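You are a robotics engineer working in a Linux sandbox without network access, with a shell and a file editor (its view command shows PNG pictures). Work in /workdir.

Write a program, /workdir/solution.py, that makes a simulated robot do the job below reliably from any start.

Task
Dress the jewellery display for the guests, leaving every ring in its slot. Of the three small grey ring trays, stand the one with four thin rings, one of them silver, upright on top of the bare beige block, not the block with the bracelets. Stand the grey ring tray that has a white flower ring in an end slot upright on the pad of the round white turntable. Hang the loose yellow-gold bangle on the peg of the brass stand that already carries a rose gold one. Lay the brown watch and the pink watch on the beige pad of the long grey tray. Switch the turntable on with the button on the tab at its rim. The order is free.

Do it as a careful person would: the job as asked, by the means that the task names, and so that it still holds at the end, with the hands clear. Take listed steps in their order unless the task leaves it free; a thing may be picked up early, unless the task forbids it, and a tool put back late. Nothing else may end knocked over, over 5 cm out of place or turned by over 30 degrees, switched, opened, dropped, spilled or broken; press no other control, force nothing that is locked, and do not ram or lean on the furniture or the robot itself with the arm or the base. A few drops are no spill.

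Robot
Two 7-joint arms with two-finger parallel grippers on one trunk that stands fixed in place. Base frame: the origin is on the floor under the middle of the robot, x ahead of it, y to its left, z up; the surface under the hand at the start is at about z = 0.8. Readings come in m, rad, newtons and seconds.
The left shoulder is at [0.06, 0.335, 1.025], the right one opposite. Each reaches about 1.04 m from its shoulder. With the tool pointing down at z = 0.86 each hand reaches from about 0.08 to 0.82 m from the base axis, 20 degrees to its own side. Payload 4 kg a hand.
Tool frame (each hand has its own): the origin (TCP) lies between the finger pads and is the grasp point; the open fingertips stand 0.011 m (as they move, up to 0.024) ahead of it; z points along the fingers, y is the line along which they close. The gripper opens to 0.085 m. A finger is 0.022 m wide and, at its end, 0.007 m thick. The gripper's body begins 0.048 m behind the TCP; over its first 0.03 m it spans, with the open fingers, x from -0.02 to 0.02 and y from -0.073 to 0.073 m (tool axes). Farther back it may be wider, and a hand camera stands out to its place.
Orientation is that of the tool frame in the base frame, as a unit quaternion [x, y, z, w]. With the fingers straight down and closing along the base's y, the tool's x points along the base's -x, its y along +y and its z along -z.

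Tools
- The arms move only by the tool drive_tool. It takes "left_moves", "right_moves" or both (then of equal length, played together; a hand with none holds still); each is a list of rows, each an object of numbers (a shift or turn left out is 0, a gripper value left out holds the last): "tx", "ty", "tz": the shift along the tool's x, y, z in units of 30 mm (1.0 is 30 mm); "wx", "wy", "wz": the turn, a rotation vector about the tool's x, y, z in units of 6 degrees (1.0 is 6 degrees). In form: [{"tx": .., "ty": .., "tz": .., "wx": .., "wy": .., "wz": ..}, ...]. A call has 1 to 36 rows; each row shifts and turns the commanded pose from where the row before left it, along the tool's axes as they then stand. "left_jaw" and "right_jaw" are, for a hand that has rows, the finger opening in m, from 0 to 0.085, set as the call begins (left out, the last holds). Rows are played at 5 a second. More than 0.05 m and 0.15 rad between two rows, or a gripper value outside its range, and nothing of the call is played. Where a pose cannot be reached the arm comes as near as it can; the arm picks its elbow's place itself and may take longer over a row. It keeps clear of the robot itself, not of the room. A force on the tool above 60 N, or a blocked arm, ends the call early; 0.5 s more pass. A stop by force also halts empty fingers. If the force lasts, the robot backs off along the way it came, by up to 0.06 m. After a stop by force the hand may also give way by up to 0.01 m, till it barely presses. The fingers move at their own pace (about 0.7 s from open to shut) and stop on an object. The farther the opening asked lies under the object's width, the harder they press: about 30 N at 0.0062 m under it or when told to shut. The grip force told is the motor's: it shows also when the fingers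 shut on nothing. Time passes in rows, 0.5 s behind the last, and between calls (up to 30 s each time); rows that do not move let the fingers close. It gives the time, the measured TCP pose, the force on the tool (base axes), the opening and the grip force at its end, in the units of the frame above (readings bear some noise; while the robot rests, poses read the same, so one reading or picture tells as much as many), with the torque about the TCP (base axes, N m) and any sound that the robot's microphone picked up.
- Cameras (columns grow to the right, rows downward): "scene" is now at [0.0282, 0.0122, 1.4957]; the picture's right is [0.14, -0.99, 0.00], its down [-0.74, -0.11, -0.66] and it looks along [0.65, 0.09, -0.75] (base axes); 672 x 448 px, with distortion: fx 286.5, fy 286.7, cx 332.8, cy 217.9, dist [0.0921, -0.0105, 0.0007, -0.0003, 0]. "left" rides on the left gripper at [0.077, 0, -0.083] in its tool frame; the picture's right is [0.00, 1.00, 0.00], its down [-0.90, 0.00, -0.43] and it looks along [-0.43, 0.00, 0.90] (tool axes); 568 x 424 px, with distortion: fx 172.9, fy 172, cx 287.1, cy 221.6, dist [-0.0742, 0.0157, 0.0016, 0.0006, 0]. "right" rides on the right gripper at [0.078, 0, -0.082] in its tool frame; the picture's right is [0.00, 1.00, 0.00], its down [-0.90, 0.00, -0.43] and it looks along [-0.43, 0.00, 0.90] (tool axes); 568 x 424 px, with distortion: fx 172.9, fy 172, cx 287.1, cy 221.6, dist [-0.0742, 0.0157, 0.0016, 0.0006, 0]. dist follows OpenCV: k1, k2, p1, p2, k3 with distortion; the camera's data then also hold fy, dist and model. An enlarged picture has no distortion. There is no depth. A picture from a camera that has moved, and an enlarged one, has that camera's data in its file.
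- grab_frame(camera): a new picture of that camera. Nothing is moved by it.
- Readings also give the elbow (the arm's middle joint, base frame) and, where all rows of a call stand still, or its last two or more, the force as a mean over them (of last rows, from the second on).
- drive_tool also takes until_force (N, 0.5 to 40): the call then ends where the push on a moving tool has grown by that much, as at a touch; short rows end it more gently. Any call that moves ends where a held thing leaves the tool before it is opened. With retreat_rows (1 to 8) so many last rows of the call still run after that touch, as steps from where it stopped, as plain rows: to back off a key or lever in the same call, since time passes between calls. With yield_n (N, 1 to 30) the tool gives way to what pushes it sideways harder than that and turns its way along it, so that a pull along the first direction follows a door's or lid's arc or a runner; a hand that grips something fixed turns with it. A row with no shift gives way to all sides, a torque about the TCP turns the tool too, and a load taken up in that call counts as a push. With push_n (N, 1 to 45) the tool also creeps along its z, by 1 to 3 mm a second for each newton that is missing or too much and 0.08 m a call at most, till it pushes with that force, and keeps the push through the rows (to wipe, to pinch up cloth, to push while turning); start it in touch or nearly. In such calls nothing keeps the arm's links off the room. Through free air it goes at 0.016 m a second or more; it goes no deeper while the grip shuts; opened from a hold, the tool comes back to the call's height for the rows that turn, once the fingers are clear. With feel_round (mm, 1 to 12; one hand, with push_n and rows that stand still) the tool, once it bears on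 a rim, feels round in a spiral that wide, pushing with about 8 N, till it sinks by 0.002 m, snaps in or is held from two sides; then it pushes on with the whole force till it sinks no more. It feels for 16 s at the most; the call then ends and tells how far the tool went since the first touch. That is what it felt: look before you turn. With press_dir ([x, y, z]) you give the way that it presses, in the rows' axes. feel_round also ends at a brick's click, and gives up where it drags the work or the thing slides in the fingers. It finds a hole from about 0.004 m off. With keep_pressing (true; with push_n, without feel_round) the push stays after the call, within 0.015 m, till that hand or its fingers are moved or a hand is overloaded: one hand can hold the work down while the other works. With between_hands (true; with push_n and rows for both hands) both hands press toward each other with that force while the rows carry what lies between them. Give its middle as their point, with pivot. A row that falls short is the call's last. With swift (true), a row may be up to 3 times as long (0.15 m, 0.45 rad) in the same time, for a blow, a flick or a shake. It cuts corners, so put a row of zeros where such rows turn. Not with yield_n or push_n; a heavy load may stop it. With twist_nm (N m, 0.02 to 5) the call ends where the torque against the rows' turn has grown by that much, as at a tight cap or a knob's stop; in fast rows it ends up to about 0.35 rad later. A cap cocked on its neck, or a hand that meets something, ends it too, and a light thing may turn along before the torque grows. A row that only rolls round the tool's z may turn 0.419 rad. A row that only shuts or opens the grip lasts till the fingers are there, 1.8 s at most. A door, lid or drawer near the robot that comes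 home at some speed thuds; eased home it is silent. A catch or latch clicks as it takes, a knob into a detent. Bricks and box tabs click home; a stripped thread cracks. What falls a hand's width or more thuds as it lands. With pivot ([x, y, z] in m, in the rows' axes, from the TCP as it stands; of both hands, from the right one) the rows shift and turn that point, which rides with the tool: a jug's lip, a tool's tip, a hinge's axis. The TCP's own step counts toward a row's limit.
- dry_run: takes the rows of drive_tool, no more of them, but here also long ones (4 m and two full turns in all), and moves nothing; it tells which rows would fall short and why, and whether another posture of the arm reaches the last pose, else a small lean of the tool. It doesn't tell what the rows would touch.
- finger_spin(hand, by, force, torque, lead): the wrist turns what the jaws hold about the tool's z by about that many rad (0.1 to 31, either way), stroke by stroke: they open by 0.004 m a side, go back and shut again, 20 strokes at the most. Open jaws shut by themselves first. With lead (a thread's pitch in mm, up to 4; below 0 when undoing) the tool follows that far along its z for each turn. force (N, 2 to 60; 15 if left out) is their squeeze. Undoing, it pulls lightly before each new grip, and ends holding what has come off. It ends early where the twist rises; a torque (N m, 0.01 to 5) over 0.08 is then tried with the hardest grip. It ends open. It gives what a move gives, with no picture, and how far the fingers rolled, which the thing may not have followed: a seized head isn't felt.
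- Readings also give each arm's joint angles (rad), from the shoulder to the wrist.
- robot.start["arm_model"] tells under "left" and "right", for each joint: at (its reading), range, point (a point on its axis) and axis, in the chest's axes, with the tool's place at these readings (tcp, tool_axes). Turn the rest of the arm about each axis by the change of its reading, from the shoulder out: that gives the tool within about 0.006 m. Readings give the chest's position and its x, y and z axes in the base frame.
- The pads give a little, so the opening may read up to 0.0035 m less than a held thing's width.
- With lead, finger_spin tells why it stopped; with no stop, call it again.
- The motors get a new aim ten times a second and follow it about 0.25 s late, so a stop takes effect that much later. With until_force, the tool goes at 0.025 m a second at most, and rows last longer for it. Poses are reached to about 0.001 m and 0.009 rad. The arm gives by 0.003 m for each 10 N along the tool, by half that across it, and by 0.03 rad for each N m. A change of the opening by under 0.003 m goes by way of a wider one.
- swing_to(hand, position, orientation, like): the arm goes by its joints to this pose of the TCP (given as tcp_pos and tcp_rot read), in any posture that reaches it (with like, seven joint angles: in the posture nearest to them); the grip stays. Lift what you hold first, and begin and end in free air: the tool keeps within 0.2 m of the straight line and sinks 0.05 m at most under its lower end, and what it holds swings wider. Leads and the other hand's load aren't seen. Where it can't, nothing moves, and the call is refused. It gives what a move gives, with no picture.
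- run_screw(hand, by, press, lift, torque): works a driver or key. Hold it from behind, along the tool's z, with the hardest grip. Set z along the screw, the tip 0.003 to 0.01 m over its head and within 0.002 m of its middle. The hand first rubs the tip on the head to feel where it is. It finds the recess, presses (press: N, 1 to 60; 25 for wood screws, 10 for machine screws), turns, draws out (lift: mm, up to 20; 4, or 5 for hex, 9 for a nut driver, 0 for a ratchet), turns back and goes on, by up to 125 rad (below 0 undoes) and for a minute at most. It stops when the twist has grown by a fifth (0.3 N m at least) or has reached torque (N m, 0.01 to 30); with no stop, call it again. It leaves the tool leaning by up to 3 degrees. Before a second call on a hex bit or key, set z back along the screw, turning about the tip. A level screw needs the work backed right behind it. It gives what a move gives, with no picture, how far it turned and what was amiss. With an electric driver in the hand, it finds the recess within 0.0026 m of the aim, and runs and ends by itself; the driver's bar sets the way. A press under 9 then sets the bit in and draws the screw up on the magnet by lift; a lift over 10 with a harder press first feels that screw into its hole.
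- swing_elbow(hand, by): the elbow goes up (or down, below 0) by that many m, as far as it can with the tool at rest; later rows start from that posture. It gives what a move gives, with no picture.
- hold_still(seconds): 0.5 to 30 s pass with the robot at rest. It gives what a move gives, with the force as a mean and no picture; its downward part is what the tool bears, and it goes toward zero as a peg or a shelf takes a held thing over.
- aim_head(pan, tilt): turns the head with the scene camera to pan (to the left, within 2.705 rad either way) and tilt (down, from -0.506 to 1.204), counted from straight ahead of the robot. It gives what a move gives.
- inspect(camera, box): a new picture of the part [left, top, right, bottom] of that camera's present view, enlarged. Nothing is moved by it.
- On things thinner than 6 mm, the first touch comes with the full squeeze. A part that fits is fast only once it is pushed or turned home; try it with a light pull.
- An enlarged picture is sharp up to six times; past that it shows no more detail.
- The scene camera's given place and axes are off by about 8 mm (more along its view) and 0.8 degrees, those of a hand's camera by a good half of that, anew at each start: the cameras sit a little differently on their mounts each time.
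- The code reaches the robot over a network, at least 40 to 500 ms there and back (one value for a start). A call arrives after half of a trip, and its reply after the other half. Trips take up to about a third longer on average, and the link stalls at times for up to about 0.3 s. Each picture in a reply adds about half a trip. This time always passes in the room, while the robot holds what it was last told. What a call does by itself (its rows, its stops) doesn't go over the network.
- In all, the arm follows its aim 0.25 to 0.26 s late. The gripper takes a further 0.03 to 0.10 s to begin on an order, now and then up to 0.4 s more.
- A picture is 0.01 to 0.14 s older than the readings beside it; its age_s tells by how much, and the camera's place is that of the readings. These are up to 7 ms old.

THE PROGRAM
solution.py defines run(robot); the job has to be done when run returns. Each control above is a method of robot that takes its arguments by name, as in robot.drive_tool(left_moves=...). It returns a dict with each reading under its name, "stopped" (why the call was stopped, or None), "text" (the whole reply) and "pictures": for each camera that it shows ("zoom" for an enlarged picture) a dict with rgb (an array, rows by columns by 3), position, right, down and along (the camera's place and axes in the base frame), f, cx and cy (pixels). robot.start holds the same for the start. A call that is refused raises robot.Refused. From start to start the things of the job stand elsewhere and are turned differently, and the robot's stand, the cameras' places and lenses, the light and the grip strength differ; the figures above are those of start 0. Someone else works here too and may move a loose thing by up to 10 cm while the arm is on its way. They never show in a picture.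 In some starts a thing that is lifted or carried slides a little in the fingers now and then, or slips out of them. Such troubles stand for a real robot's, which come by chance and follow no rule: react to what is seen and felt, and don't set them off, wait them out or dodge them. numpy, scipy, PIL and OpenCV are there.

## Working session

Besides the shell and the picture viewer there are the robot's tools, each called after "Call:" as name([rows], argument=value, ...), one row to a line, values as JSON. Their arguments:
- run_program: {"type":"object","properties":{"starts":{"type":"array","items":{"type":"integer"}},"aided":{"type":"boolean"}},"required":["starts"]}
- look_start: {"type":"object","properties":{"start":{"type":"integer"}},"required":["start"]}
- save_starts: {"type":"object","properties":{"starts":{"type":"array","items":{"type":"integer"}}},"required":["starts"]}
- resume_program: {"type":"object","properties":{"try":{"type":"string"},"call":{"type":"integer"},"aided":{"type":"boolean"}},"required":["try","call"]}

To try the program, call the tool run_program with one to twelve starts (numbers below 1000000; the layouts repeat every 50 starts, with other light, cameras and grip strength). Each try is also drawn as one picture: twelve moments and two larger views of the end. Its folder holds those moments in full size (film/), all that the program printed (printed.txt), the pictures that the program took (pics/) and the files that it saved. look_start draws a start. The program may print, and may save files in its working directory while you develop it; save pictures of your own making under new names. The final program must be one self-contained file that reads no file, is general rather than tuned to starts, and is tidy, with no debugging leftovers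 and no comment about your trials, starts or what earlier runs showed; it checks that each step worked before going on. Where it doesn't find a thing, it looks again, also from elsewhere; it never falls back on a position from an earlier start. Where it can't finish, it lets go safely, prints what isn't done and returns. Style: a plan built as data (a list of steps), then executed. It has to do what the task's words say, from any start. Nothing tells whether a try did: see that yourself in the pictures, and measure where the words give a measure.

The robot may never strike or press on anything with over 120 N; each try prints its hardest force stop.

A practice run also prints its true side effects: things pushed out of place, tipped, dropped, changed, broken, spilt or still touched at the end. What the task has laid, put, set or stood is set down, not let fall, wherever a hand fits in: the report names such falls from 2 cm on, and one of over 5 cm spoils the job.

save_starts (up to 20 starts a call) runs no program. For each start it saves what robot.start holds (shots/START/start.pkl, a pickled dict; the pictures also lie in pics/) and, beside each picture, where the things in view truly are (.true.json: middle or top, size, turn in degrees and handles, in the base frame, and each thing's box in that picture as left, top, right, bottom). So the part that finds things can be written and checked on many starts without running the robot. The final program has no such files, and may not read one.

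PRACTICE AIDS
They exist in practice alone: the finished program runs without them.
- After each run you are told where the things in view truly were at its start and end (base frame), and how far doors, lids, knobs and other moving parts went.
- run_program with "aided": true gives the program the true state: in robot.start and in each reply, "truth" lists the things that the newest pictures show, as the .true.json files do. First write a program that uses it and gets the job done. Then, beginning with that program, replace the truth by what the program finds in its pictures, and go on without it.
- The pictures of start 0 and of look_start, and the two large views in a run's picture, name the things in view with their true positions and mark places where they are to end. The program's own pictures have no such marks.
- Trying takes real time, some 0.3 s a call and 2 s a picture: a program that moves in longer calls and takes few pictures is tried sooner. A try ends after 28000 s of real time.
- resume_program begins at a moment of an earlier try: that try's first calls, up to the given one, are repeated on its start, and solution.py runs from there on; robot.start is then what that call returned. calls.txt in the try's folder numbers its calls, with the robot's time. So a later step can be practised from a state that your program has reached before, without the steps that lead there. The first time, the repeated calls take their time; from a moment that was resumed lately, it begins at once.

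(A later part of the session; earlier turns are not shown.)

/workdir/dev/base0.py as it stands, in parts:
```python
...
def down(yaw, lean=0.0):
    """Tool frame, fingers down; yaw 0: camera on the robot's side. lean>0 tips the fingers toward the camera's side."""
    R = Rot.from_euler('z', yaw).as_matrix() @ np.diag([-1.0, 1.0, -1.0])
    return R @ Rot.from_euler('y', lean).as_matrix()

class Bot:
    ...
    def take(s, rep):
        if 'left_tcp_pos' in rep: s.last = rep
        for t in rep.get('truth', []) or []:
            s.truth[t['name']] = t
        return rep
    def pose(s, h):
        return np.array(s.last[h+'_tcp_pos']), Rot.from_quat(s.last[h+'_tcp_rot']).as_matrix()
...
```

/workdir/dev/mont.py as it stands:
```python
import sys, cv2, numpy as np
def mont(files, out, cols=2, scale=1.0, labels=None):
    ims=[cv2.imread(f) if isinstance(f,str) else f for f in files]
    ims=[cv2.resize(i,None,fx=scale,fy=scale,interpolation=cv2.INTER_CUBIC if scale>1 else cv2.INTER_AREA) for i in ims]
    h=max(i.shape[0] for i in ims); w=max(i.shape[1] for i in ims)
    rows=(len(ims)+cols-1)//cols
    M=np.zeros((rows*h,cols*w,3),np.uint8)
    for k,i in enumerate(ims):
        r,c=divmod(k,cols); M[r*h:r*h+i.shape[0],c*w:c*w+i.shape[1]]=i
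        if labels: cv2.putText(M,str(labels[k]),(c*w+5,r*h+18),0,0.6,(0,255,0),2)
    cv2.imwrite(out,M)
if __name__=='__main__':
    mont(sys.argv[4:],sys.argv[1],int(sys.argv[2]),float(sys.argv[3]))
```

View /workdir/view/m1.png

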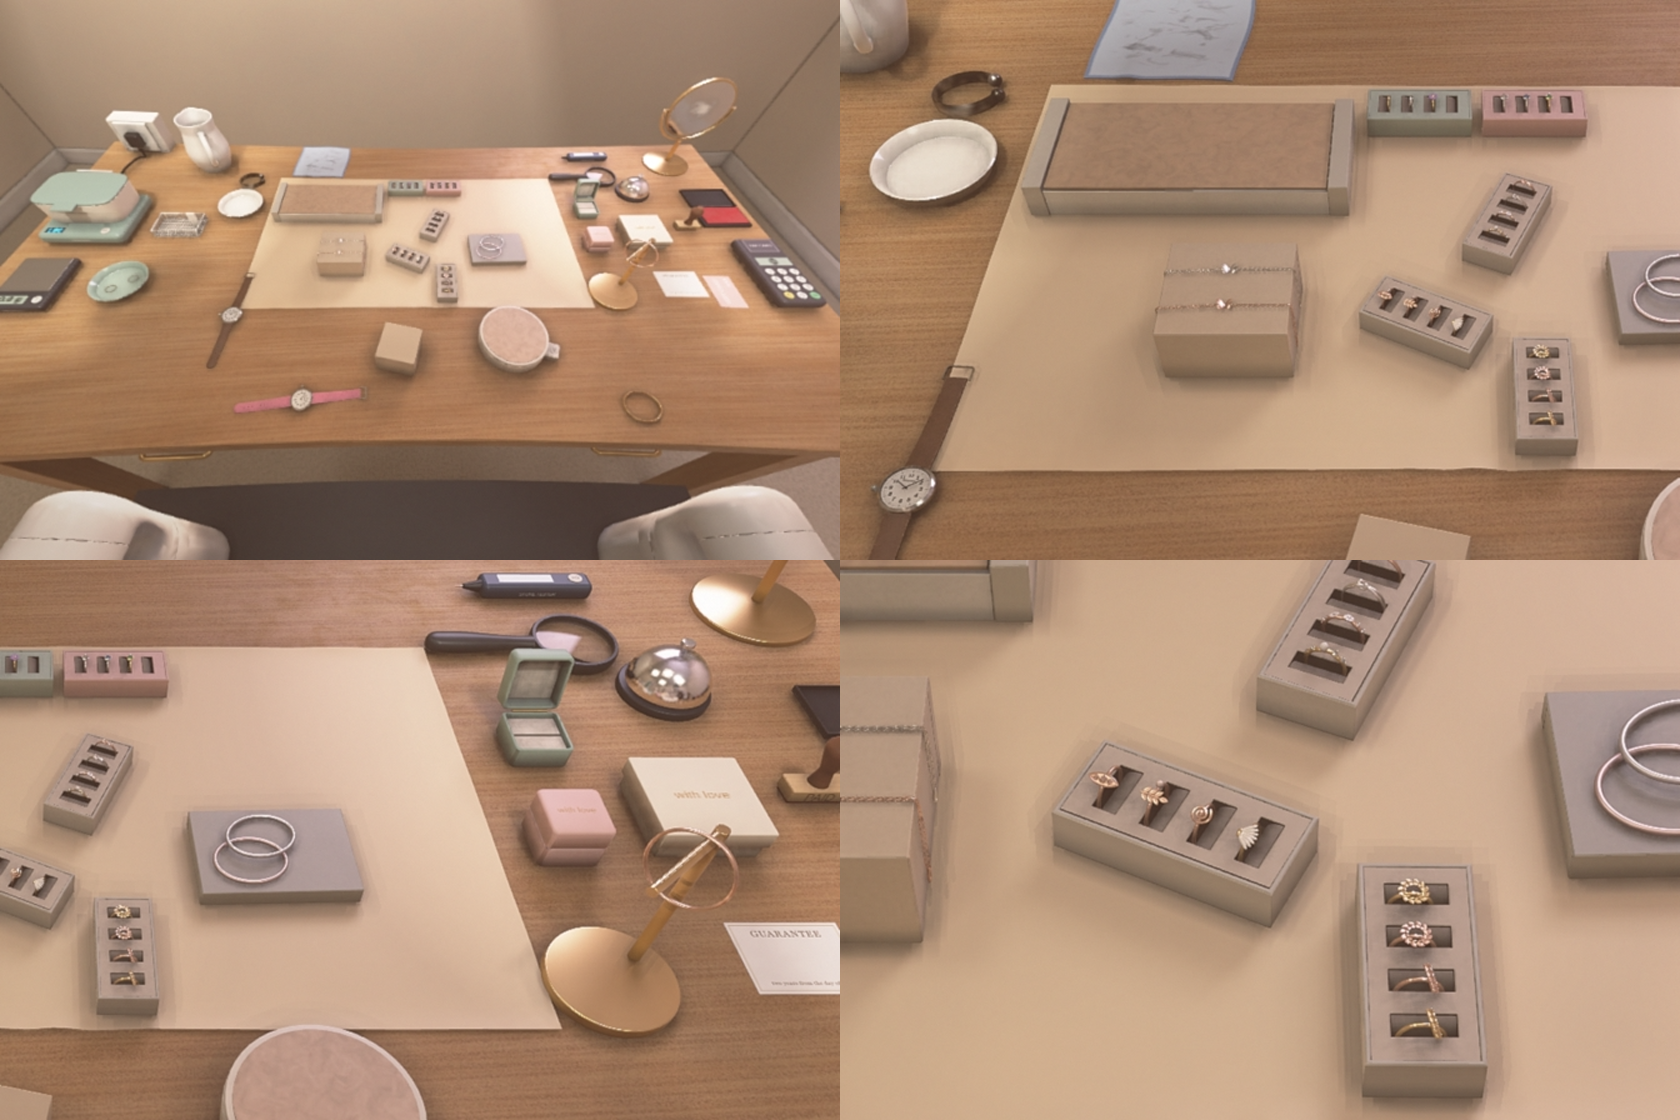

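View /workdir/view/m2.png

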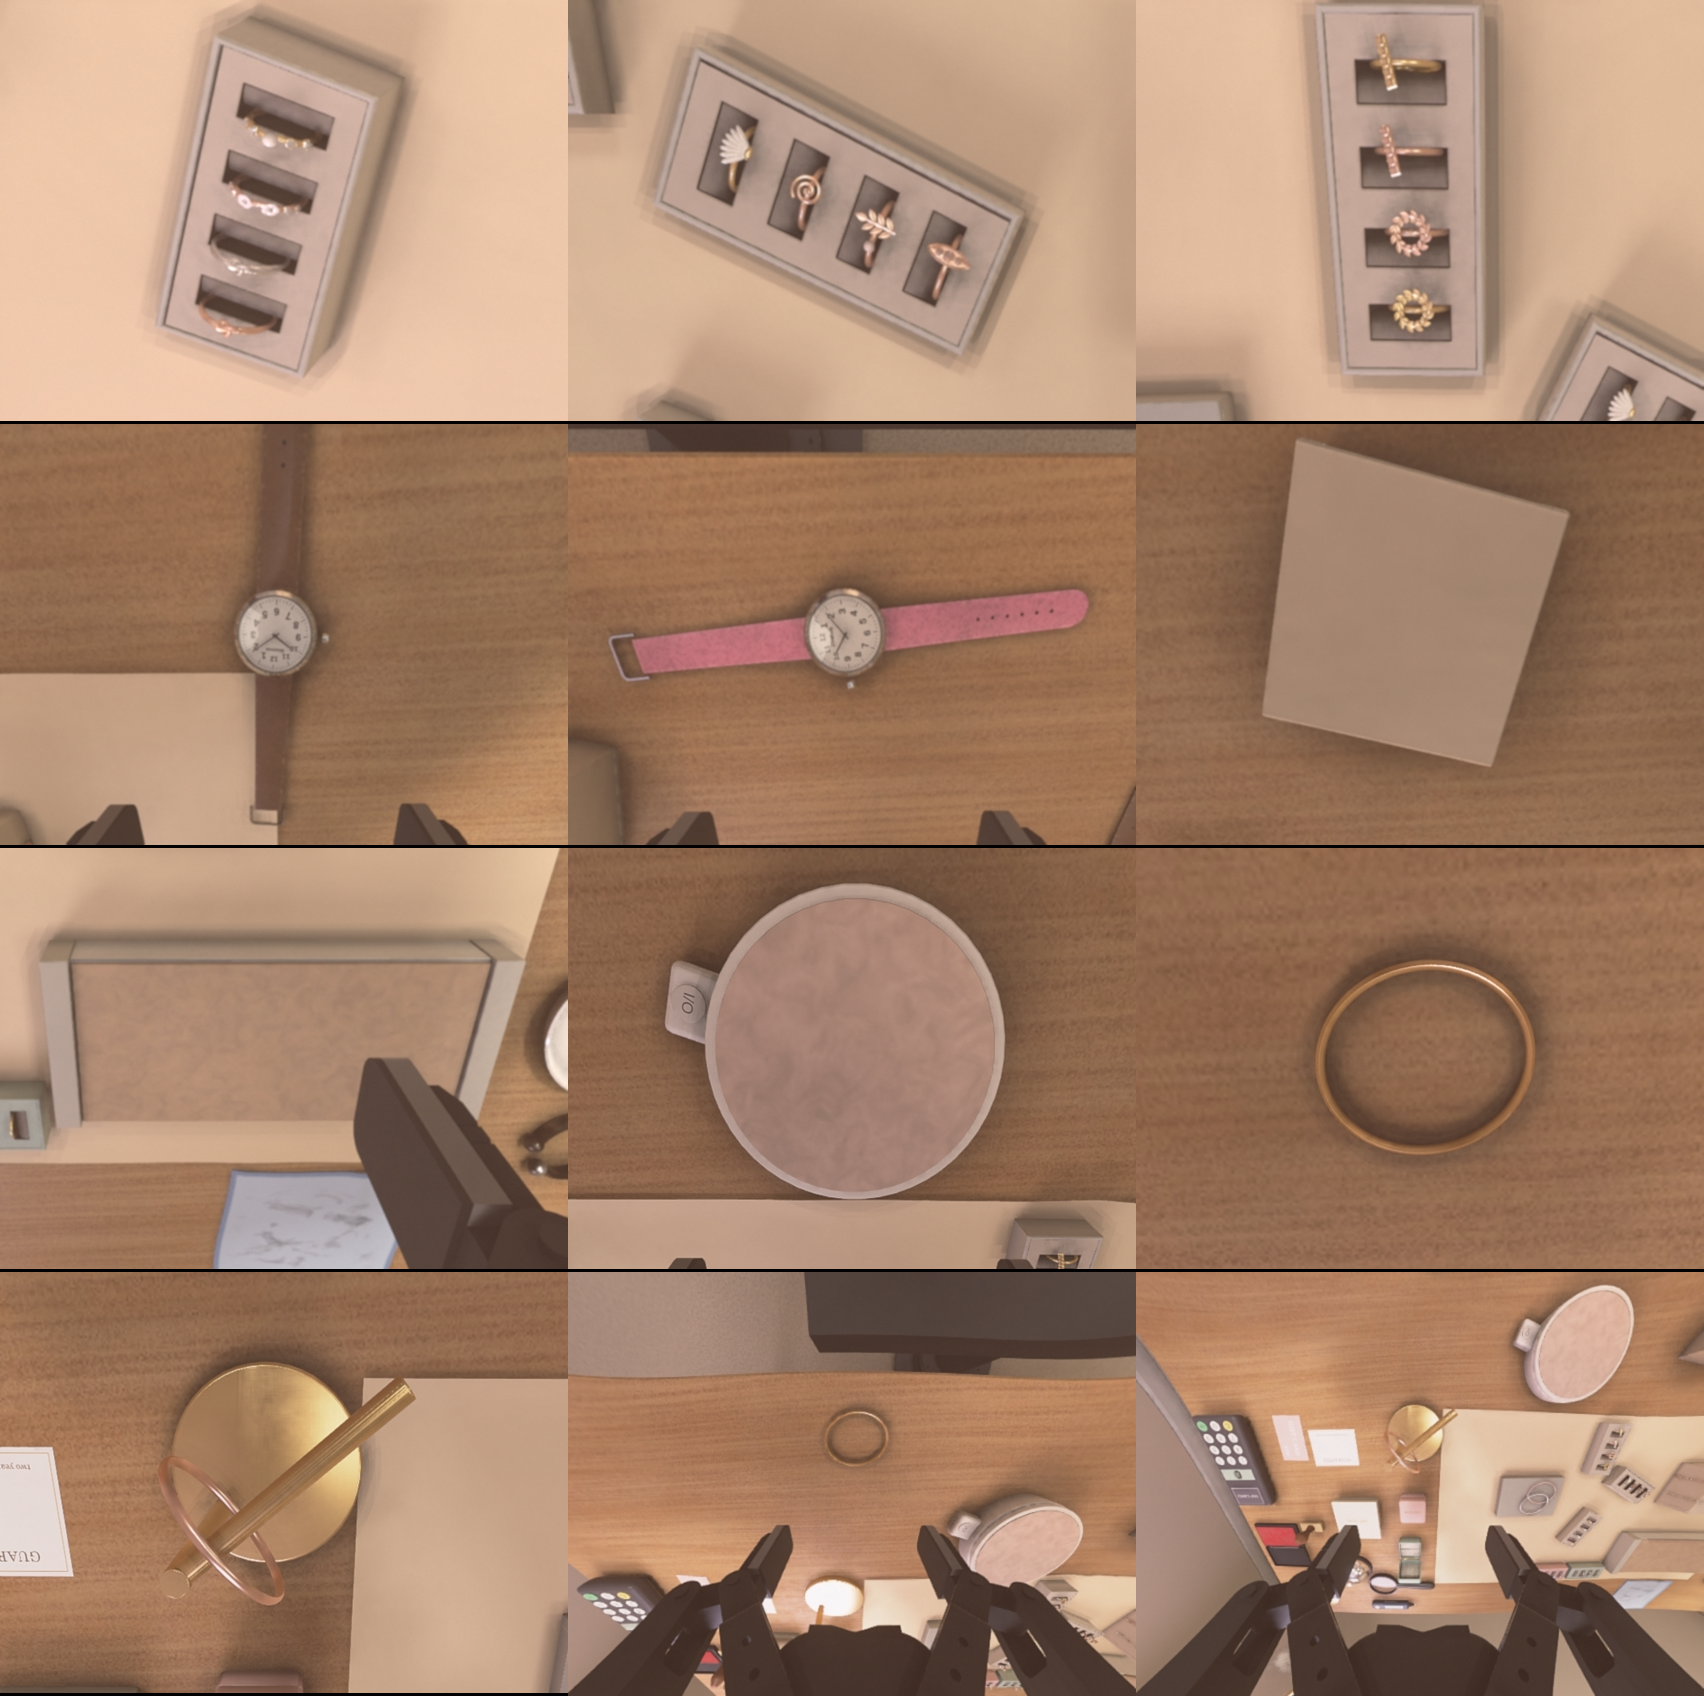

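```bash
cd /workdir
cat > dev/kin0.py <<'E'
class Arm:
    """Kinematics of one arm, for many postures at once."""
    def __init__(s, start, hand):
        m = start['arm_model'][hand]
        s.at, s.range = np.array(m['at']), np.array(m['range'])
        s.origin, s.frame = np.array(start['chest position']), np.array(start['chest axes']).T
        s.point, s.axis = np.array(m['point']), np.array(m['axis'])
        s.axis /= np.linalg.norm(s.axis, axis=1, keepdims=True)
        s.tcp, s.tool = np.array(m['tcp']), np.array(m['tool_axes']).T
        s.cross = np.array([np.cross(np.eye(3), a) for a in s.axis])
    def forward(s, q):
        n = len(q)
        R, t = np.tile(s.frame, (n, 1, 1)), np.tile(s.origin, (n, 1))
        points, axes = np.empty((n, 7, 3)), np.empty((n, 7, 3))
        for j in range(7):
            points[:, j], axes[:, j] = R @ s.point[j] + t, R @ s.axis[j]
            a = (q[:, j] - s.at[j])[:, None, None]; K = s.cross[j]
            R = R @ (np.eye(3) + np.sin(a) * K + (1 - np.cos(a)) * (K @ K))
            t = points[:, j] - R @ s.point[j]
        return R @ s.tcp + t, R @ s.tool, points, axes
    def solve(s, q, pos, rot, rounds=30):
        q = np.array(q, float)
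        lo, hi = s.range[:, 0] + 0.03, s.range[:, 1] - 0.03
        for k in range(rounds + 1):
            p, R, points, axes = s.forward(q)
            e = np.concatenate([pos - p, 0.3 * Rot.from_matrix(rot @ R.transpose(0, 2, 1)).as_rotvec()], 1)
            if k == rounds: break
            J = np.concatenate([np.cross(axes, p[:, None] - points), 0.3 * axes], 2).transpose(0, 2, 1)
            pull = np.clip(lo + 0.4 - q, 0, None) - np.clip(q - hi + 0.4, 0, None)
            pull *= 0.3 * (k < rounds - 3)
            need = e - (J @ pull[..., None])[..., 0]
            dq = pull + (J.transpose(0, 2, 1) @ np.linalg.solve(J @ J.transpose(0, 2, 1) + 2e-4 * np.eye(6), need[..., None]))[..., 0]
            dq *= np.minimum(1, 0.4 / (np.abs(dq).max(1, keepdims=True) + 1e-9))
            q = np.clip(q + dq, lo, hi)
        return q, np.linalg.norm(e, axis=1)
E
cat dev/base0.py dev/kin0.py > dev/lib0.py; python3 - <<'E'
import sys; sys.path.insert(0,'/workdir/dev')
from lib0 import *
st=pickle.load(open('/workdir/shots/4/start.pkl','rb'))
A=Arm(st,'left')
q=np.array([[-1.494, 0.803, -1.906, 1.271, 0.853, 2.018, 3.058],[0.024, 0.843, -1.314, 1.536, 0.826, 1.405, 1.744],[0.241, 1.093, -1.117, 0.106, 1.073, 1.997, 2.794]])
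p,R,P,_=A.forward(q); print(p,R[0],P[0])
p,R,P,ax=A.forward(np.zeros((1,7))); print(p,P,ax)
# lean needed for the watch pad
for tgt in ([0.79,0.22,0.86],[0.84,0.22,0.86],[0.85,0.14,0.86],[0.89,0.14,0.86],[0.89,0.14,0.93]):
    res=[]
    for yaw in (0,180):
        for lean in range(0,50,5):
            Rr=Rot.from_euler('y',-lean,degrees=True).as_matrix()@down(math.radians(yaw))
            q0=np.array([[0,0.7,-0.6,1.0,0.5,1.2,2.8-math.radians(yaw)]])
            q,e=A.solve(q0,np.array([tgt]),Rr[None],60)
            if e[0]<1e-3 and q[0,3]>0.35: res.append((yaw,lean,np.round(q[0],2).tolist())); break
    print(tgt,res)
E
```

```text
[[0.34896872 0.60089936 1.15173568]
 [0.42083442 0.02648862 0.95211832]
 [0.68899124 0.15099457 1.04971909]] [[-9.99999291e-01 -2.14055984e-04 -1.20889497e-03]
 [-2.14566031e-04  9.99999930e-01  4.30083860e-04]
 [ 1.20882277e-03  4.30322933e-04 -9.99999187e-01]] [[0.060066   0.330088   0.8963    ]
 [0.05466138 0.33053536 1.0247    ]
 [0.05996776 0.4819544  1.17086425]
 [0.06923703 0.62875461 1.32129054]
 [0.25414799 0.60907244 1.41546087]
 [0.34935172 0.60096927 1.46123551]
 [0.34915459 0.60082409 1.29373554]]
[[0.05986874 0.32872353 2.06921049]] [[[0.060066   0.330088   0.8963    ]
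  [0.0600974  0.33551101 1.0247    ]
  [0.060082   0.34186336 1.23512699]
  [0.06010864 0.3354625  1.4454204 ]
  [0.06008269 0.32909732 1.65376383]
  [0.05997412 0.32895989 1.75971051]
  [0.059914   0.32874055 1.9272105 ]]] [[[ 0.00000000e+00  0.00000000e+00 -1.00000000e+00]
  [ 1.72348673e-04  1.00000001e+00  0.00000000e+00]
  [-9.42907533e-05 -5.24672461e-05  9.99999994e-01]
  [ 2.72644944e-04  9.99999981e-01  5.27629593e-05]
  [-1.63893527e-04 -1.27479141e-05  9.99999986e-01]
  [ 3.23095846e-04  9.99999968e-01  4.43120669e-06]
  [-2.18718652e-04 -1.99098693e-05  9.99999976e-01]]]
[0.79, 0.22, 0.86] [(0, 10, [-0.03, 1.2, -0.8, 0.61, 0.81, 1.34, 2.73]), (180, 10, [0.03, 1.14, -0.5, 0.62, 0.51, 1.28, -0.33])]
[0.84, 0.22, 0.86] [(0, 15, [0.04, 1.28, -0.8, 0.38, 0.84, 1.34, 2.82]), (180, 15, [0.08, 1.25, -0.48, 0.38, 0.52, 1.3, -0.26])]
[0.85, 0.14, 0.86] [(0, 20, [0.18, 1.27, -0.62, 0.38, 0.73, 1.24, 2.72]), (180, 20, [0.2, 1.26, -0.46, 0.38, 0.56, 1.21, -0.39])]
[0.89, 0.14, 0.86] [(0, 30, [0.17, 1.23, -0.49, 0.53, 0.7, 0.96, 2.64]), (180, 30, [0.18, 1.23, -0.43, 0.53, 0.65, 0.95, -0.48])]
[0.89, 0.14, 0.93] [(0, 30, [0.19, 1.21, -0.59, 0.36, 0.76, 1.15, 2.72]), (180, 30, [0.21, 1.2, -0.44, 0.36, 0.61, 1.13, -0.4])]
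```

```bash
cd /workdir; cat > dev/base1.py <<'E'
def tip(gap):
    return 0.011 + math.sqrt(0.0567**2 - (0.037 - (0.085 - gap) / 2) ** 2) - 0.043
def vec(t): return np.array(t.get('centre') or t.get('top'))
class X(Bot):
    quiet=True
    def __init__(s, robot):
        super().__init__(robot); s.arm={h:Arm(robot.start,h) for h in ('left','right')} if 'arm_model' in robot.start else None
    def go(s, h, *way, jaw=None, step=0.045, turn=0.14, say=None, **kw):
        rows = s.rows(h, way, step, turn)
        for i in range(0, len(rows), 36):
            a = {h+'_moves': rows[i:i+36]}
            if jaw is not None: a[h+'_jaw'] = jaw
            rep = s.take(s.r.drive_tool(**a, **kw))
            if rep['stopped']: break
        p,R=s.pose(h); Q=way[-1][1]
        e=np.linalg.norm(p-way[-1][0]); a=0 if Q is None else Rot.from_matrix(R.T@Q).magnitude()
        if say or e>0.004 or a>0.02 or rep['stopped']:
            print(say or 'go', h, np.round(way[-1][0],4), '->', rep[h+'_tcp_pos'], 'ang %.3f'%a, 'F', rep[h+'_force'], 'gap', rep[h+'_finger_gap'], rep[h+'_grasp_force'], 'stop', rep['stopped'], 't', rep['time'])
        return rep
    def exact(s,h,p,R,**k):
        s.go(h,(p,R),**k); return s.go(h,(p,R))
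    def jaw(s,h,gap,n=4):
        rep=s.take(s.r.drive_tool(**{h+'_moves':[{'tx':0}]*n,h+'_jaw':gap}))
        print('jaw',h,gap,'->',rep[h+'_finger_gap'],rep[h+'_grasp_force'],'F',rep[h+'_force'],rep[h+'_tcp_pos'],rep['stopped'])
        return rep
    def touch(s,h,depth,force=1.5,step=0.0007,say='touch'):
        p,R=s.pose(h)
        return s.go(h,(p-[0,0,depth],R),step=step,until_force=force,say=say)
    def shot(s,cam,c,half,name=''):
        P=s.take(s.r.grab_frame(camera=cam))['pictures'][cam]
        import cv2
        d=np.array(c)-P['position']; Xc=np.array([[d@P['right'],d@P['down'],d@P['along']]])
        K=np.array([[P['f'],0,P['cx']],[0,P['fy'],P['cy']],[0,0,1]])
        u,v=cv2.projectPoints(Xc,np.zeros(3),np.zeros(3),K,P['dist'])[0][0,0]; r=P['f']*half/Xc[0,2]
        H,W=P['rgb'].shape[:2]
        return s.take(s.r.inspect(camera=cam,box=[int(max(0,u-r)),int(max(0,v-r*H/W)),int(min(W,u+r)),int(min(H,v+r*H/W))]))
    def swing(s,h,p,R):
        rep=s.take(s.r.swing_to(hand=h,position=[float(x) for x in p],orientation=[float(x) for x in Rot.from_matrix(R).as_quat()]))
        print('swing',h,np.round(p,3),rep[h+'_tcp_pos'],rep[h+'_joint angles'],rep['stopped'],rep['time']); return rep
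E
cat dev/base0.py dev/kin0.py dev/base1.py > dev/lib0.py; cat dev/lib0.py > solution.py; cat >> solution.py <<'E'

def run(robot):
    b = X(robot); T = b.truth; D=math.radians
    b.take(robot.aim_head(pan=0.0, tilt=0.9))
    w = vec(T['brown watch']); yaw = D(T['brown watch']['yaw'])   # 177
    h='left'; R=down(yaw)
    b.go(h, ([0.45,0.3,1.0], down(yaw/2)), (w+[0,0.08,0.06], R))
    for gap in (0.085,0.06,0.04,0.0):
        b.jaw(h,gap); b.exact(h, np.array([w[0],w[1]+0.08,0.8+tip(gap)+0.005]), R); b.touch(h,0.012,say='table gap %.3f tip %.4f'%(gap,tip(gap)))
        print(robot.hold_still(seconds=0.5)[h+'_force'])
        b.go(h,(w+[0,0.08,0.04],R))
    for dx in (0.0,0.03,0.07,-0.05):
        q=w+dx*np.array([math.cos(yaw),math.sin(yaw),0])
        b.go(h,(q+[0,0,0.045],R)); b.exact(h,np.array([q[0],q[1],0.8+tip(0)+0.015]),R); b.touch(h,0.02,say='watch dx %.2f'%dx); b.go(h,(q+[0,0,0.045],R))
    b.go(h,(w+[0,0,0.05],R),jaw=0.06)
    b.exact(h,np.array([w[0],w[1],0.8+tip(0.036)+0.0015]),R,step=0.01)
    b.jaw(h,0.0)
    b.go(h,(w+[0,0,0.06],R),step=0.01,say='lift')
    b.jaw(h,0.0)
    b.shot('scene',w+[0,0,0.03],0.15); b.shot(h,w+[0,0,0.03],0.1)
    b.go(h,(w+[0,0,0.13],R),step=0.01,say='lift')
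    b.shot('scene',w+[0,0,0.08],0.15)
    print(T['brown watch'])
    b.go(h,(w+[0,0,0.025],R),step=0.01); b.touch(h,0.02); b.jaw(h,0.06); b.go(h,(w+[0,0,0.15],R))
    b.shot(h,w,0.15); print(T['brown watch'])
    # long tray: side views and probes
    c=vec(T['watch tray pad'])
    R=Rot.from_euler('y',-25,degrees=True).as_matrix()@down(D(180))
    b.go(h,([0.6,0.3,1.0],down(D(180))),(c+[-0.05,0,0.13],R),jaw=0.0)
    b.shot(h,c,0.17)
    for dx,dy in ((0,0),(-0.04,0),(0.04,0),(0,0.128),(-0.052,0)):
        q=c+[dx,dy,0]
        low=R@np.array([0.011,0,tip(0)])
        if (R@np.array([-0.011,0,tip(0)]))[2]<low[2]: low=R@np.array([-0.011,0,tip(0)])
        b.go(h,(q-low+[0,0,0.04],R)); b.exact(h,q-low+[0,0,0.012],R); b.touch(h,0.024,say='pad %s'%((dx,dy),)); print('   corner at',b.pose(h)[0]+low); b.go(h,(q-low+[0,0,0.04],R))
    b.go(h,([0.6,0.4,1.1],down(D(180))))
    # right: side view of the stand and turntable
    h='right'; s=vec(T['bangle stand peg'])
    R=down(D(-180),D(-70))
    b.go(h,([0.45,-0.3,1.1],down(D(-90))),([0.4,-0.3,1.05],down(D(-180))))
    b.go(h,([0.36,-0.33,0.90],R),say='side')
    b.shot(h,s-[0,0,0.06],0.15); b.shot(h,s-[0,0,0.02],0.07); b.shot(h,c,0.17)
    b.shot(h,vec(T['turntable pad']),0.1)
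E
```

```text
(no output)
```

Call:
run_program(starts=[4], aided=true)

```text
start 4: the program crashed; ended at 197 s after 98 calls; force stops 1, the hardest at 60 N; side effects: watch tray tipped; watch tray was pushed out of place; watch tray was dropped, not set down; picture: runs/003_start4/film.png
truly, at the start (base frame, m): knot ring tray middle [0.733, -0.055, 0.811], turned 66.0 degrees; small block top top [0.37, 0.029, 0.852], turned -11.0 degrees; shell ring tray middle [0.619, 0.015, 0.811], turned 154.0 degrees; turntable pad top [0.399, -0.199, 0.834], turned -19.0 degrees; gold bangle middle [0.272, -0.409, 0.803], turned 98.0 degrees; bangle stand peg top [0.514, -0.431, 0.952], turned -141.0 degrees; brown watch middle [0.463, 0.385, 0.805], turned 177.0 degrees; watch tray pad top [0.813, 0.224, 0.832], turned -90.0 degrees; pink watch middle [0.281, 0.206, 0.805], turned 96.0 degrees; turntable switch middle [0.373, -0.276, 0.816], slid to -0.0 (shut 0.0, open 0.002); small display block middle [0.37, 0.029, 0.826], turned -13.0 degrees; bracelet display block middle [0.618, 0.168, 0.827], turned -90.0 degrees; turntable plate middle [0.399, -0.199, 0.831], turned to 0.0 degrees (shut 0.0, open 360.0); display turntable middle [0.395, -0.211, 0.813], turned -19.0 degrees; wreath ring tray middle [0.545, -0.075, 0.811], turned -91.0 degrees; round rose gold bangle middle [0.533, -0.454, 0.922], turned -141.0 degrees
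truly, at the end (base frame, m): knot ring tray middle [0.733, -0.055, 0.811], turned 66.0 degrees; small block top top [0.37, 0.029, 0.852], turned -11.0 degrees; shell ring tray middle [0.619, 0.015, 0.811], turned 154.0 degrees; turntable pad top [0.399, -0.199, 0.834], turned -19.0 degrees; gold bangle middle [0.272, -0.409, 0.803], turned 98.0 degrees; bangle stand peg top [0.514, -0.431, 0.952], turned -141.0 degrees; brown watch middle [0.465, 0.385, 0.805], turned 177.0 degrees; watch tray pad top [0.971, 0.214, 0.804], turned -118.0 degrees; pink watch middle [0.281, 0.206, 0.805], turned 96.0 degrees; turntable switch middle [0.373, -0.276, 0.816], slid to -0.0 (shut 0.0, open 0.002); turntable plate middle [0.399, -0.199, 0.831], turned to 0.0 degrees (shut 0.0, open 360.0); display turntable middle [0.395, -0.211, 0.813], turned -19.0 degrees; round rose gold bangle middle [0.533, -0.454, 0.922], turned -141.0 degrees; packing drawer middle [0.403, -0.4, 0.699], slid to 0.0 (shut 0.0, open 0.28); brass bangle stand middle [0.522, -0.44, 0.878], turned -141.0 degrees; frosted rose bangle middle [0.637, -0.182, 0.817], turned -87.0 degrees
truly, parts that move: turntable switch slides from 0 (shut) to 2 (open) mm: -0 at the start, -0 to -0 on the way, -0 at the end; turntable plate turns from 0 (shut) to 360 (open) degrees: 0 at the start, 0 to 0 on the way, 0 at the end; cleaning drawer slides from 0 (shut) to 280 (open) mm: 0 at the start, 0 to 0 on the way, 0 at the end; scale tare key slides from 0 (shut) to 2 (open) mm: -0 at the start, -0 to -0 on the way, -0 at the end; packing drawer slides from 0 (shut) to 280 (open) mm: 0 at the start, 0 to 0 on the way, 0 at the end
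ed; the commanded pose now lies on the row's line, as far along as the tool got t 107.8
jaw left 0.06 -> 0.0602 0.1 F [-0.2, -0.6, -0.3] [0.4637, 0.3849, 0.8254] None
{'name': 'brown watch', 'centre': [0.465, 0.385, 0.805], 'size': [0.235, 0.04, 0.01], 'yaw': 177.0, 'tilt': 1, 'foot_top_z': [0.8, 0.811]}
pad (0, 0) left [0.8132 0.2244 0.848 ] -> [0.8124, 0.2246, 0.858] ang 0.002 F [-1.0, -0.2, 1.5] gap 0.0 26.9 stop stopped in row 27 (left hand): the force on the tool passed its limit at 60 N (the readings are from after the stop); the commanded pose is now the measured one t 127.7
   corner at [0.81275628 0.2246     0.83120773]
pad (-0.04, 0) left [0.7728 0.2257 0.8461] -> [0.7719, 0.2267, 0.8458] ang 0.002 F [0.0, 0.3, 0.2] gap 0.0 27.6 stop None t 140.4
   corner at [0.77225628 0.2267     0.81900773]
pad (0.04, 0) left [0.8516 0.2243 0.8438] -> [0.8506, 0.2238, 0.8445] ang 0.000 F [0.0, -0.5, 0.5] gap 0.0 28.2 stop None t 154.1
   corner at [0.85095628 0.2238     0.81770773]
pad (0, 0.128) left [0.8128 0.3515 0.8465] -> [0.814, 0.351, 0.8476] ang 0.000 F [0.5, 0.2, 0.4] gap 0.0 27.4 stop None t 169.2
   corner at [0.81435628 0.351      0.82080773]
pad (-0.052, 0) left [0.7602 0.224  0.8473] -> [0.7604, 0.2226, 0.8473] ang 0.000 F [-0.6, 0.3, -0.2] gap 0.0 27.6 stop None t 183.3
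   corner at [0.76075628 0.2226     0.82050773]
go left [0.6 0.4 1.1] -> [0.5993, 0.3988, 1.1053] ang 0.008 F [0.7, 0.3, 0.1] gap 0.0 27.8 stop None t 187.3
side right [ 0.36 -0.33  0.9 ] -> [0.3592, -0.3309, 0.8999] ang 0.004 F [0.7, -0.2, 1.0] gap 0.0851 0.1 stop None t 195.9
Traceback (most recent call last):
  File "solution.py", line 159, in run
    b.shot(h,s-[0,0,0.06],0.15); b.shot(h,s-[0,0,0.02],0.07); b.shot(h,c,0.17)
    ~~~~~~^^^^^^^^^^^^^^^^^^^^^
  File "solution.py", line 114, in shot
    return s.take(s.r.inspect(camera=cam,box=[int(max(0,u-r)),int(max(0,v-r*H/W)),int(min(W,u+r)),int(min(H,v+r*H/W))]))
                  ~~~~~~~~~~~^^^^^^^^^^^^^^^^^^^^^^^^^^^^^^^^^^^^^^^^^^^^^^^^^^^^^^^^^^^^^^^^^^^^^^^^^^^^^^^^^^^^^^^^^^
Refused: 476 is not a number from 0 to 424
```

```bash
cd /workdir; cut -c1-300 runs/003_start4/printed.txt | head -36; ls runs/003_start4/pics/*.png runs/003_start4/film; P=runs/003_start4/pics; python3 dev/mont.py view/m2.png 3 0.9 $P/*zoom.png
```

```text
jaw left 0.085 -> 0.0852 0.0 F [-1.0, 0.3, 0.4] [0.4621, 0.4645, 0.865] None
table gap 0.085 tip 0.0110 left [0.4631 0.4653 0.8038] -> [0.4634, 0.4652, 0.811] ang 0.002 F [0.7, 0.0, 0.2] gap 0.0852 0.2 stop stopped in row 10 (left hand): the force on the tool changed by as much as was asked; the commanded pose now lies on the row's line, as far along as the tool got t 14.6
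[-0.3, 0.0, -0.4]
jaw left 0.06 -> 0.06 0.0 F [0.2, -0.6, 0.3] [0.4637, 0.4651, 0.8456] None
table gap 0.060 tip 0.0191 left [0.463  0.4641 0.8135] -> [0.4636, 0.4646, 0.8188] ang 0.003 F [-0.6, 0.7, 0.3] gap 0.06 0.3 stop stopped in row 13 (left hand): the force on the tool changed by as much as was asked; the commanded pose now lies on the row's line, as far along as the tool got t 25.4
[-0.2, 0.2, 0.3]
jaw left 0.04 -> 0.0404 0.0 F [0.3, 0.9, 0.0] [0.4627, 0.4665, 0.8448] None
table gap 0.040 tip 0.0228 left [0.4633 0.4654 0.8159] -> [0.4633, 0.4639, 0.8227] ang 0.000 F [0.0, -0.1, -0.6] gap 0.0404 0.1 stop stopped in row 9 (left hand): the force on the tool changed by as much as was asked; the commanded pose now lies on the row's line, as far along as the tool got t 35.3
[1.1, 1.3, 1.0]
jaw left 0.0 -> 0.0 26.9 F [-0.1, 0.3, -0.7] [0.4634, 0.4653, 0.8456] None
table gap 0.000 tip 0.0244 left [0.4628 0.4646 0.8185] -> [0.4617, 0.4647, 0.8239] ang 0.003 F [0.4, -0.5, -0.1] gap 0.0 26.7 stop stopped in row 11 (left hand): the force on the tool changed by as much as was asked; the commanded pose now lies on the row's line, as far along as the tool got t 45.7
[-0.6, 0.9, 0.6]
watch dx 0.00 left [0.4632 0.3847 0.8203] -> [0.4639, 0.3847, 0.8343] ang 0.003 F [-0.1, 0.4, 0.7] gap 0.0 27.1 stop stopped in row 12 (left hand): the force on the tool changed by as much as was asked; the commanded pose now lies on the row's line, as far along as the tool got t 55.5
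watch dx 0.03 left [0.4333 0.3862 0.8195] -> [0.4332, 0.3873, 0.8322] ang 0.000 F [0.4, 0.2, 0.7] gap 0.0 26.9 stop stopped in row 13 (left hand): the force on the tool changed by as much as was asked; the commanded pose now lies on the row's line, as far along as the tool got t 63.8
watch dx 0.07 left [0.3923 0.3891 0.8191] -> [0.3931, 0.3891, 0.8275] ang 0.000 F [-0.2, 0.1, 0.3] gap 0.0 26.5 stop stopped in row 20 (left hand): the force on the tool changed by as much as was asked; the commanded pose now lies on the row's line, as far along as the tool got t 73.6
watch dx -0.05 left [0.5143 0.3831 0.8194] -> [0.514, 0.3828, 0.8292] ang 0.002 F [-0.4, -0.2, 1.2] gap 0.0 26.6 stop stopped in row 18 (left hand): the force on the tool changed by as much as was asked; the commanded pose now lies on the row's line, as far along as the tool got t 83.5
jaw left 0.0 -> 0.0399 36.2 F [-0.2, 0.5, 0.0] [0.4632, 0.3853, 0.8256] None
lift left [0.463 0.385 0.865] -> [0.4635, 0.3853, 0.8645] ang 0.009 F [-0.6, -0.5, -0.6] gap 0.0399 36.1 stop None t 93.0
jaw left 0.0 -> 0.0399 36.2 F [0.3, -0.4, 0.1] [0.4636, 0.3854, 0.8642] None
lift left [0.463 0.385 0.935] -> [0.462, 0.385, 0.9347] ang 0.002 F [-0.1, -0.1, -1.5] gap 0.0399 36.0 stop None t 100.3
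{'name': 'brown watch', 'centre': [0.463, 0.385, 0.914], 'size': [0.235, 0.04, 0.01], 'yaw': 177.0, 'tilt': 1, 'foot_top_z': [0.909, 0.92]}
touch left [0.4629 0.3849 0.8101] -> [0.4636, 0.3849, 0.8253] ang 0.003 F [0.0, -0.2, 0.1] gap 0.0399 36.3 stop stopped in row 9 (left hand): the force on the tool changed by as much as was asked; the commanded pose now lies on the row's line, as far along as the tool got t 107.8
jaw left 0.06 -> 0.0602 0.1 F [-0.2, -0.6, -0.3] [0.4637, 0.3849, 0.8254] None
{'name': 'brown watch', 'centre': [0.465, 0.385, 0.805], 'size': [0.235, 0.04, 0.01], 'yaw': 177.0, 'tilt': 1, 'foot_top_z': [0.8, 0.811]}
pad (0, 0) left [0.8132 0.2244 0.848 ] -> [0.8124, 0.2246, 0.858] ang 0.002 F [-1.0, -0.2, 1.5] gap 0.0 26.9 stop stopped in row 27 (left hand): the force on the tool passed its limit at 60 N (the readings are from after the stop); the commanded pose is now the measured one t 127.7
   corner at [0.81275628 0.2246     0.83120773]
pad (-0.04, 0) left [0.7728 0.2257 0.8461] -> [0.7719, 0.2267, 0.8458] ang 0.002 F [0.0, 0.3, 0.2] gap 0.0 27.6 stop None t 140.4
   corner at [0.77225628 0.2267     0.81900773]
pad (0.04, 0) left [0.8516 0.2243 0.8438] -> [0.8506, 0.2238, 0.8445] ang 0.000 F [0.0, -0.5, 0.5] gap 0.0 28.2 stop None t 154.1
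   corner at [0.85095628 0.2238     0.81770773]
pad (0, 0.128) left [0.8128 0.3515 0.8465] -> [0.814, 0.351, 0.8476] ang 0.000 F [0.5, 0.2, 0.4] gap 0.0 27.4 stop None t 169.2
   corner at [0.81435628 0.351      0.82080773]
pad (-0.052, 0) left [0.7602 0.224  0.8473] -> [0.7604, 0.2226, 0.8473] ang 0.000 F [-0.6, 0.3, -0.2] gap 0.0 27.6 stop None t 183.3
   corner at [0.76075628 0.2226     0.82050773]
go left [0.6 0.4 1.1] -> [0.5993, 0.3988, 1.1053] ang 0.008 F [0.7, 0.3, 0.1] gap 0.0 27.8 stop None t 187.3
side right [ 0.36 -0.33  0.9 ] -> [0.3592, -0.3309, 0.8999] ang 0.004 F [0.7, -0.2, 1.0] gap 0.0851 0.1 stop None t 195.9
runs/003_start4/pics/000_left.png
runs/003_start4/pics/000_right.png
runs/003_start4/pics/000_scene.png
runs/003_start4/pics/067_scene.png
runs/003_start4/pics/068_zoom.png
runs/003_start4/pics/069_left.png
runs/003_start4/pics/070_zoom.png
runs/003_start4/pics/073_scene.png
runs/003_start4/pics/074_zoom.png
runs/003_start4/pics/080_left.png
runs/003_start4/pics/081_zoom.png
runs/003_start4/pics/084_left.png
runs/003_start4/pics/085_zoom.png
runs/003_start4/pics/120_right.png

runs/003_start4/film:
00_0s.png
01_15s.png
02_33s.png
03_46s.png
04_57s.png
05_84s.png
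06_95s.png
07_101s.png
08_116s.png
09_141s.png
10_184s.png
11_197s.png
```

View /workdir/view/m2.png

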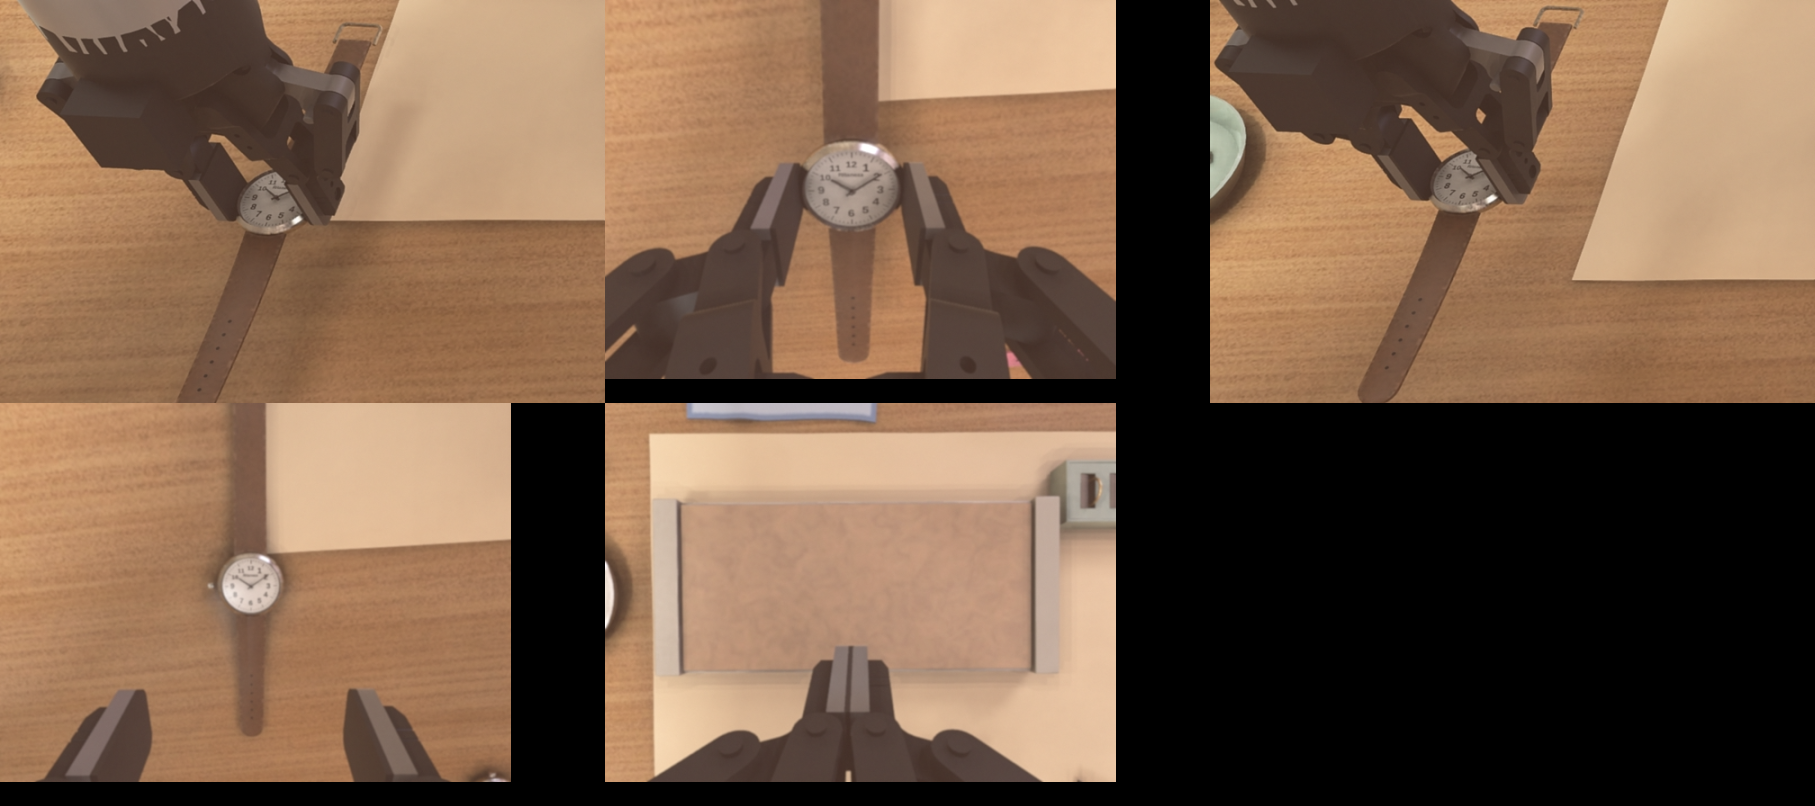

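View /workdir/runs/003_start4/film.png

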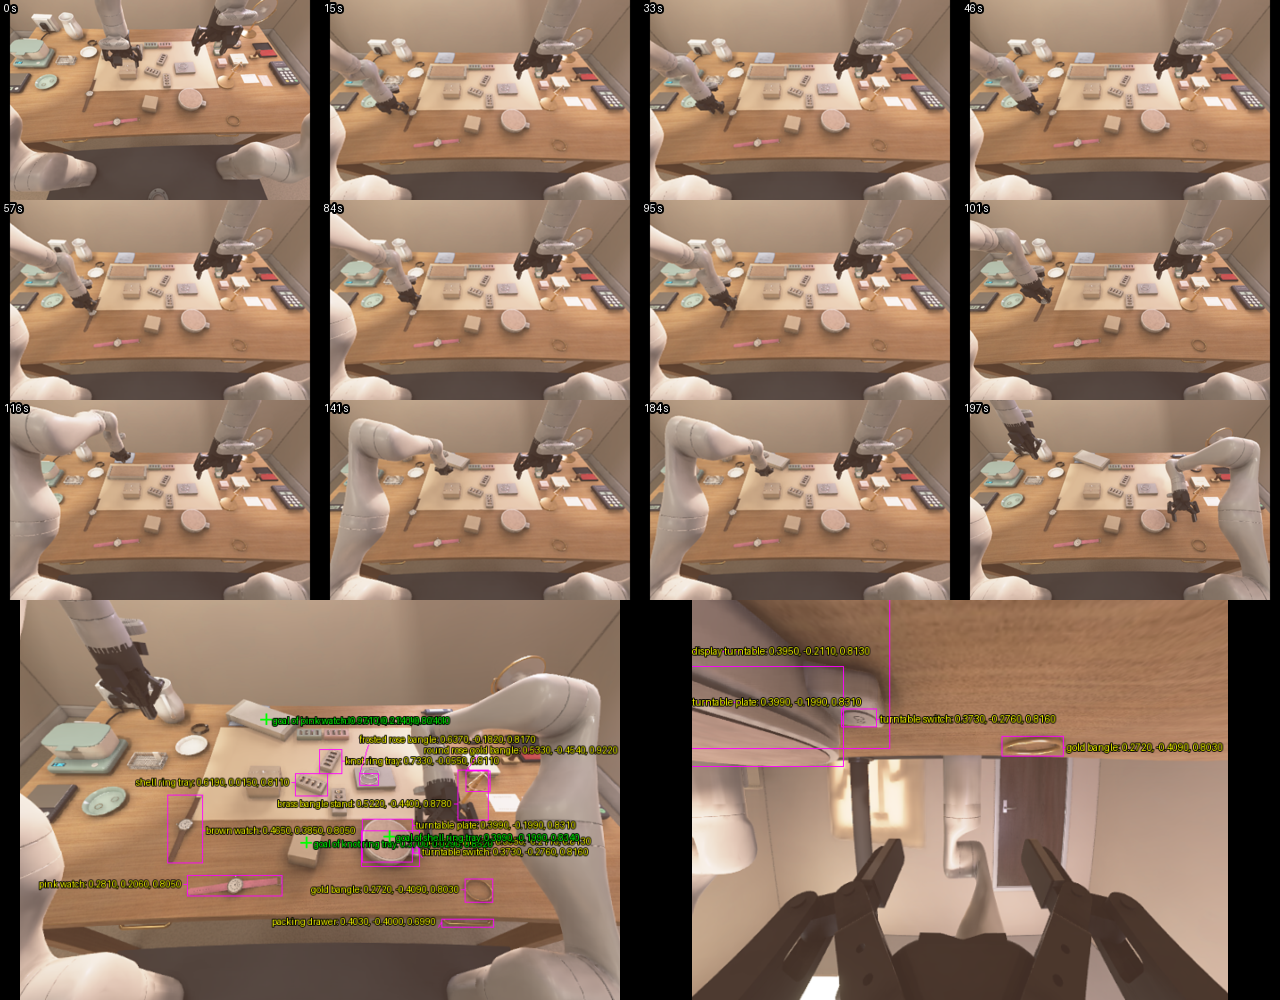

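```bash
cd /workdir; sed -n 66,80p runs/003_start4/calls.txt; cat dev/lib0.py > solution.py; cat >> solution.py <<'E'

def run(robot):
    b = X(robot); T = b.truth; h='left'
    p,R=b.pose(h); print(p, list(robot.start))
    for k in range(22):
        rep=b.take(robot.drive_tool(left_moves=[dict(zip(('tx','ty','tz'),map(float,R.T@np.array([0,0,-0.001])/0.03))),{'tx':0},{'tx':0},{'tx':0}]))
        print(k,rep['left_tcp_pos'],rep['left_force'],rep['left_ft_torque'],rep['left_finger_gap'],rep['stopped'],T['watch tray pad'])
        if k in (11,15): b.shot('scene',[0.813,0.224,0.832],0.16)
        if rep['stopped'] or rep['left_force'][2]>12: break
E
```

```text
66 116.0 s drive_tool
67 116.4 s grab_frame
68 117.2 s inspect
69 119.0 s drive_tool
70 120.3 s drive_tool
71 121.5 s drive_tool
72 127.7 s drive_tool
73 128.8 s drive_tool
74 130.0 s drive_tool
75 131.2 s drive_tool
76 132.4 s drive_tool
77 140.4 s drive_tool
78 141.8 s drive_tool
79 143.4 s drive_tool
80 144.6 s drive_tool
```

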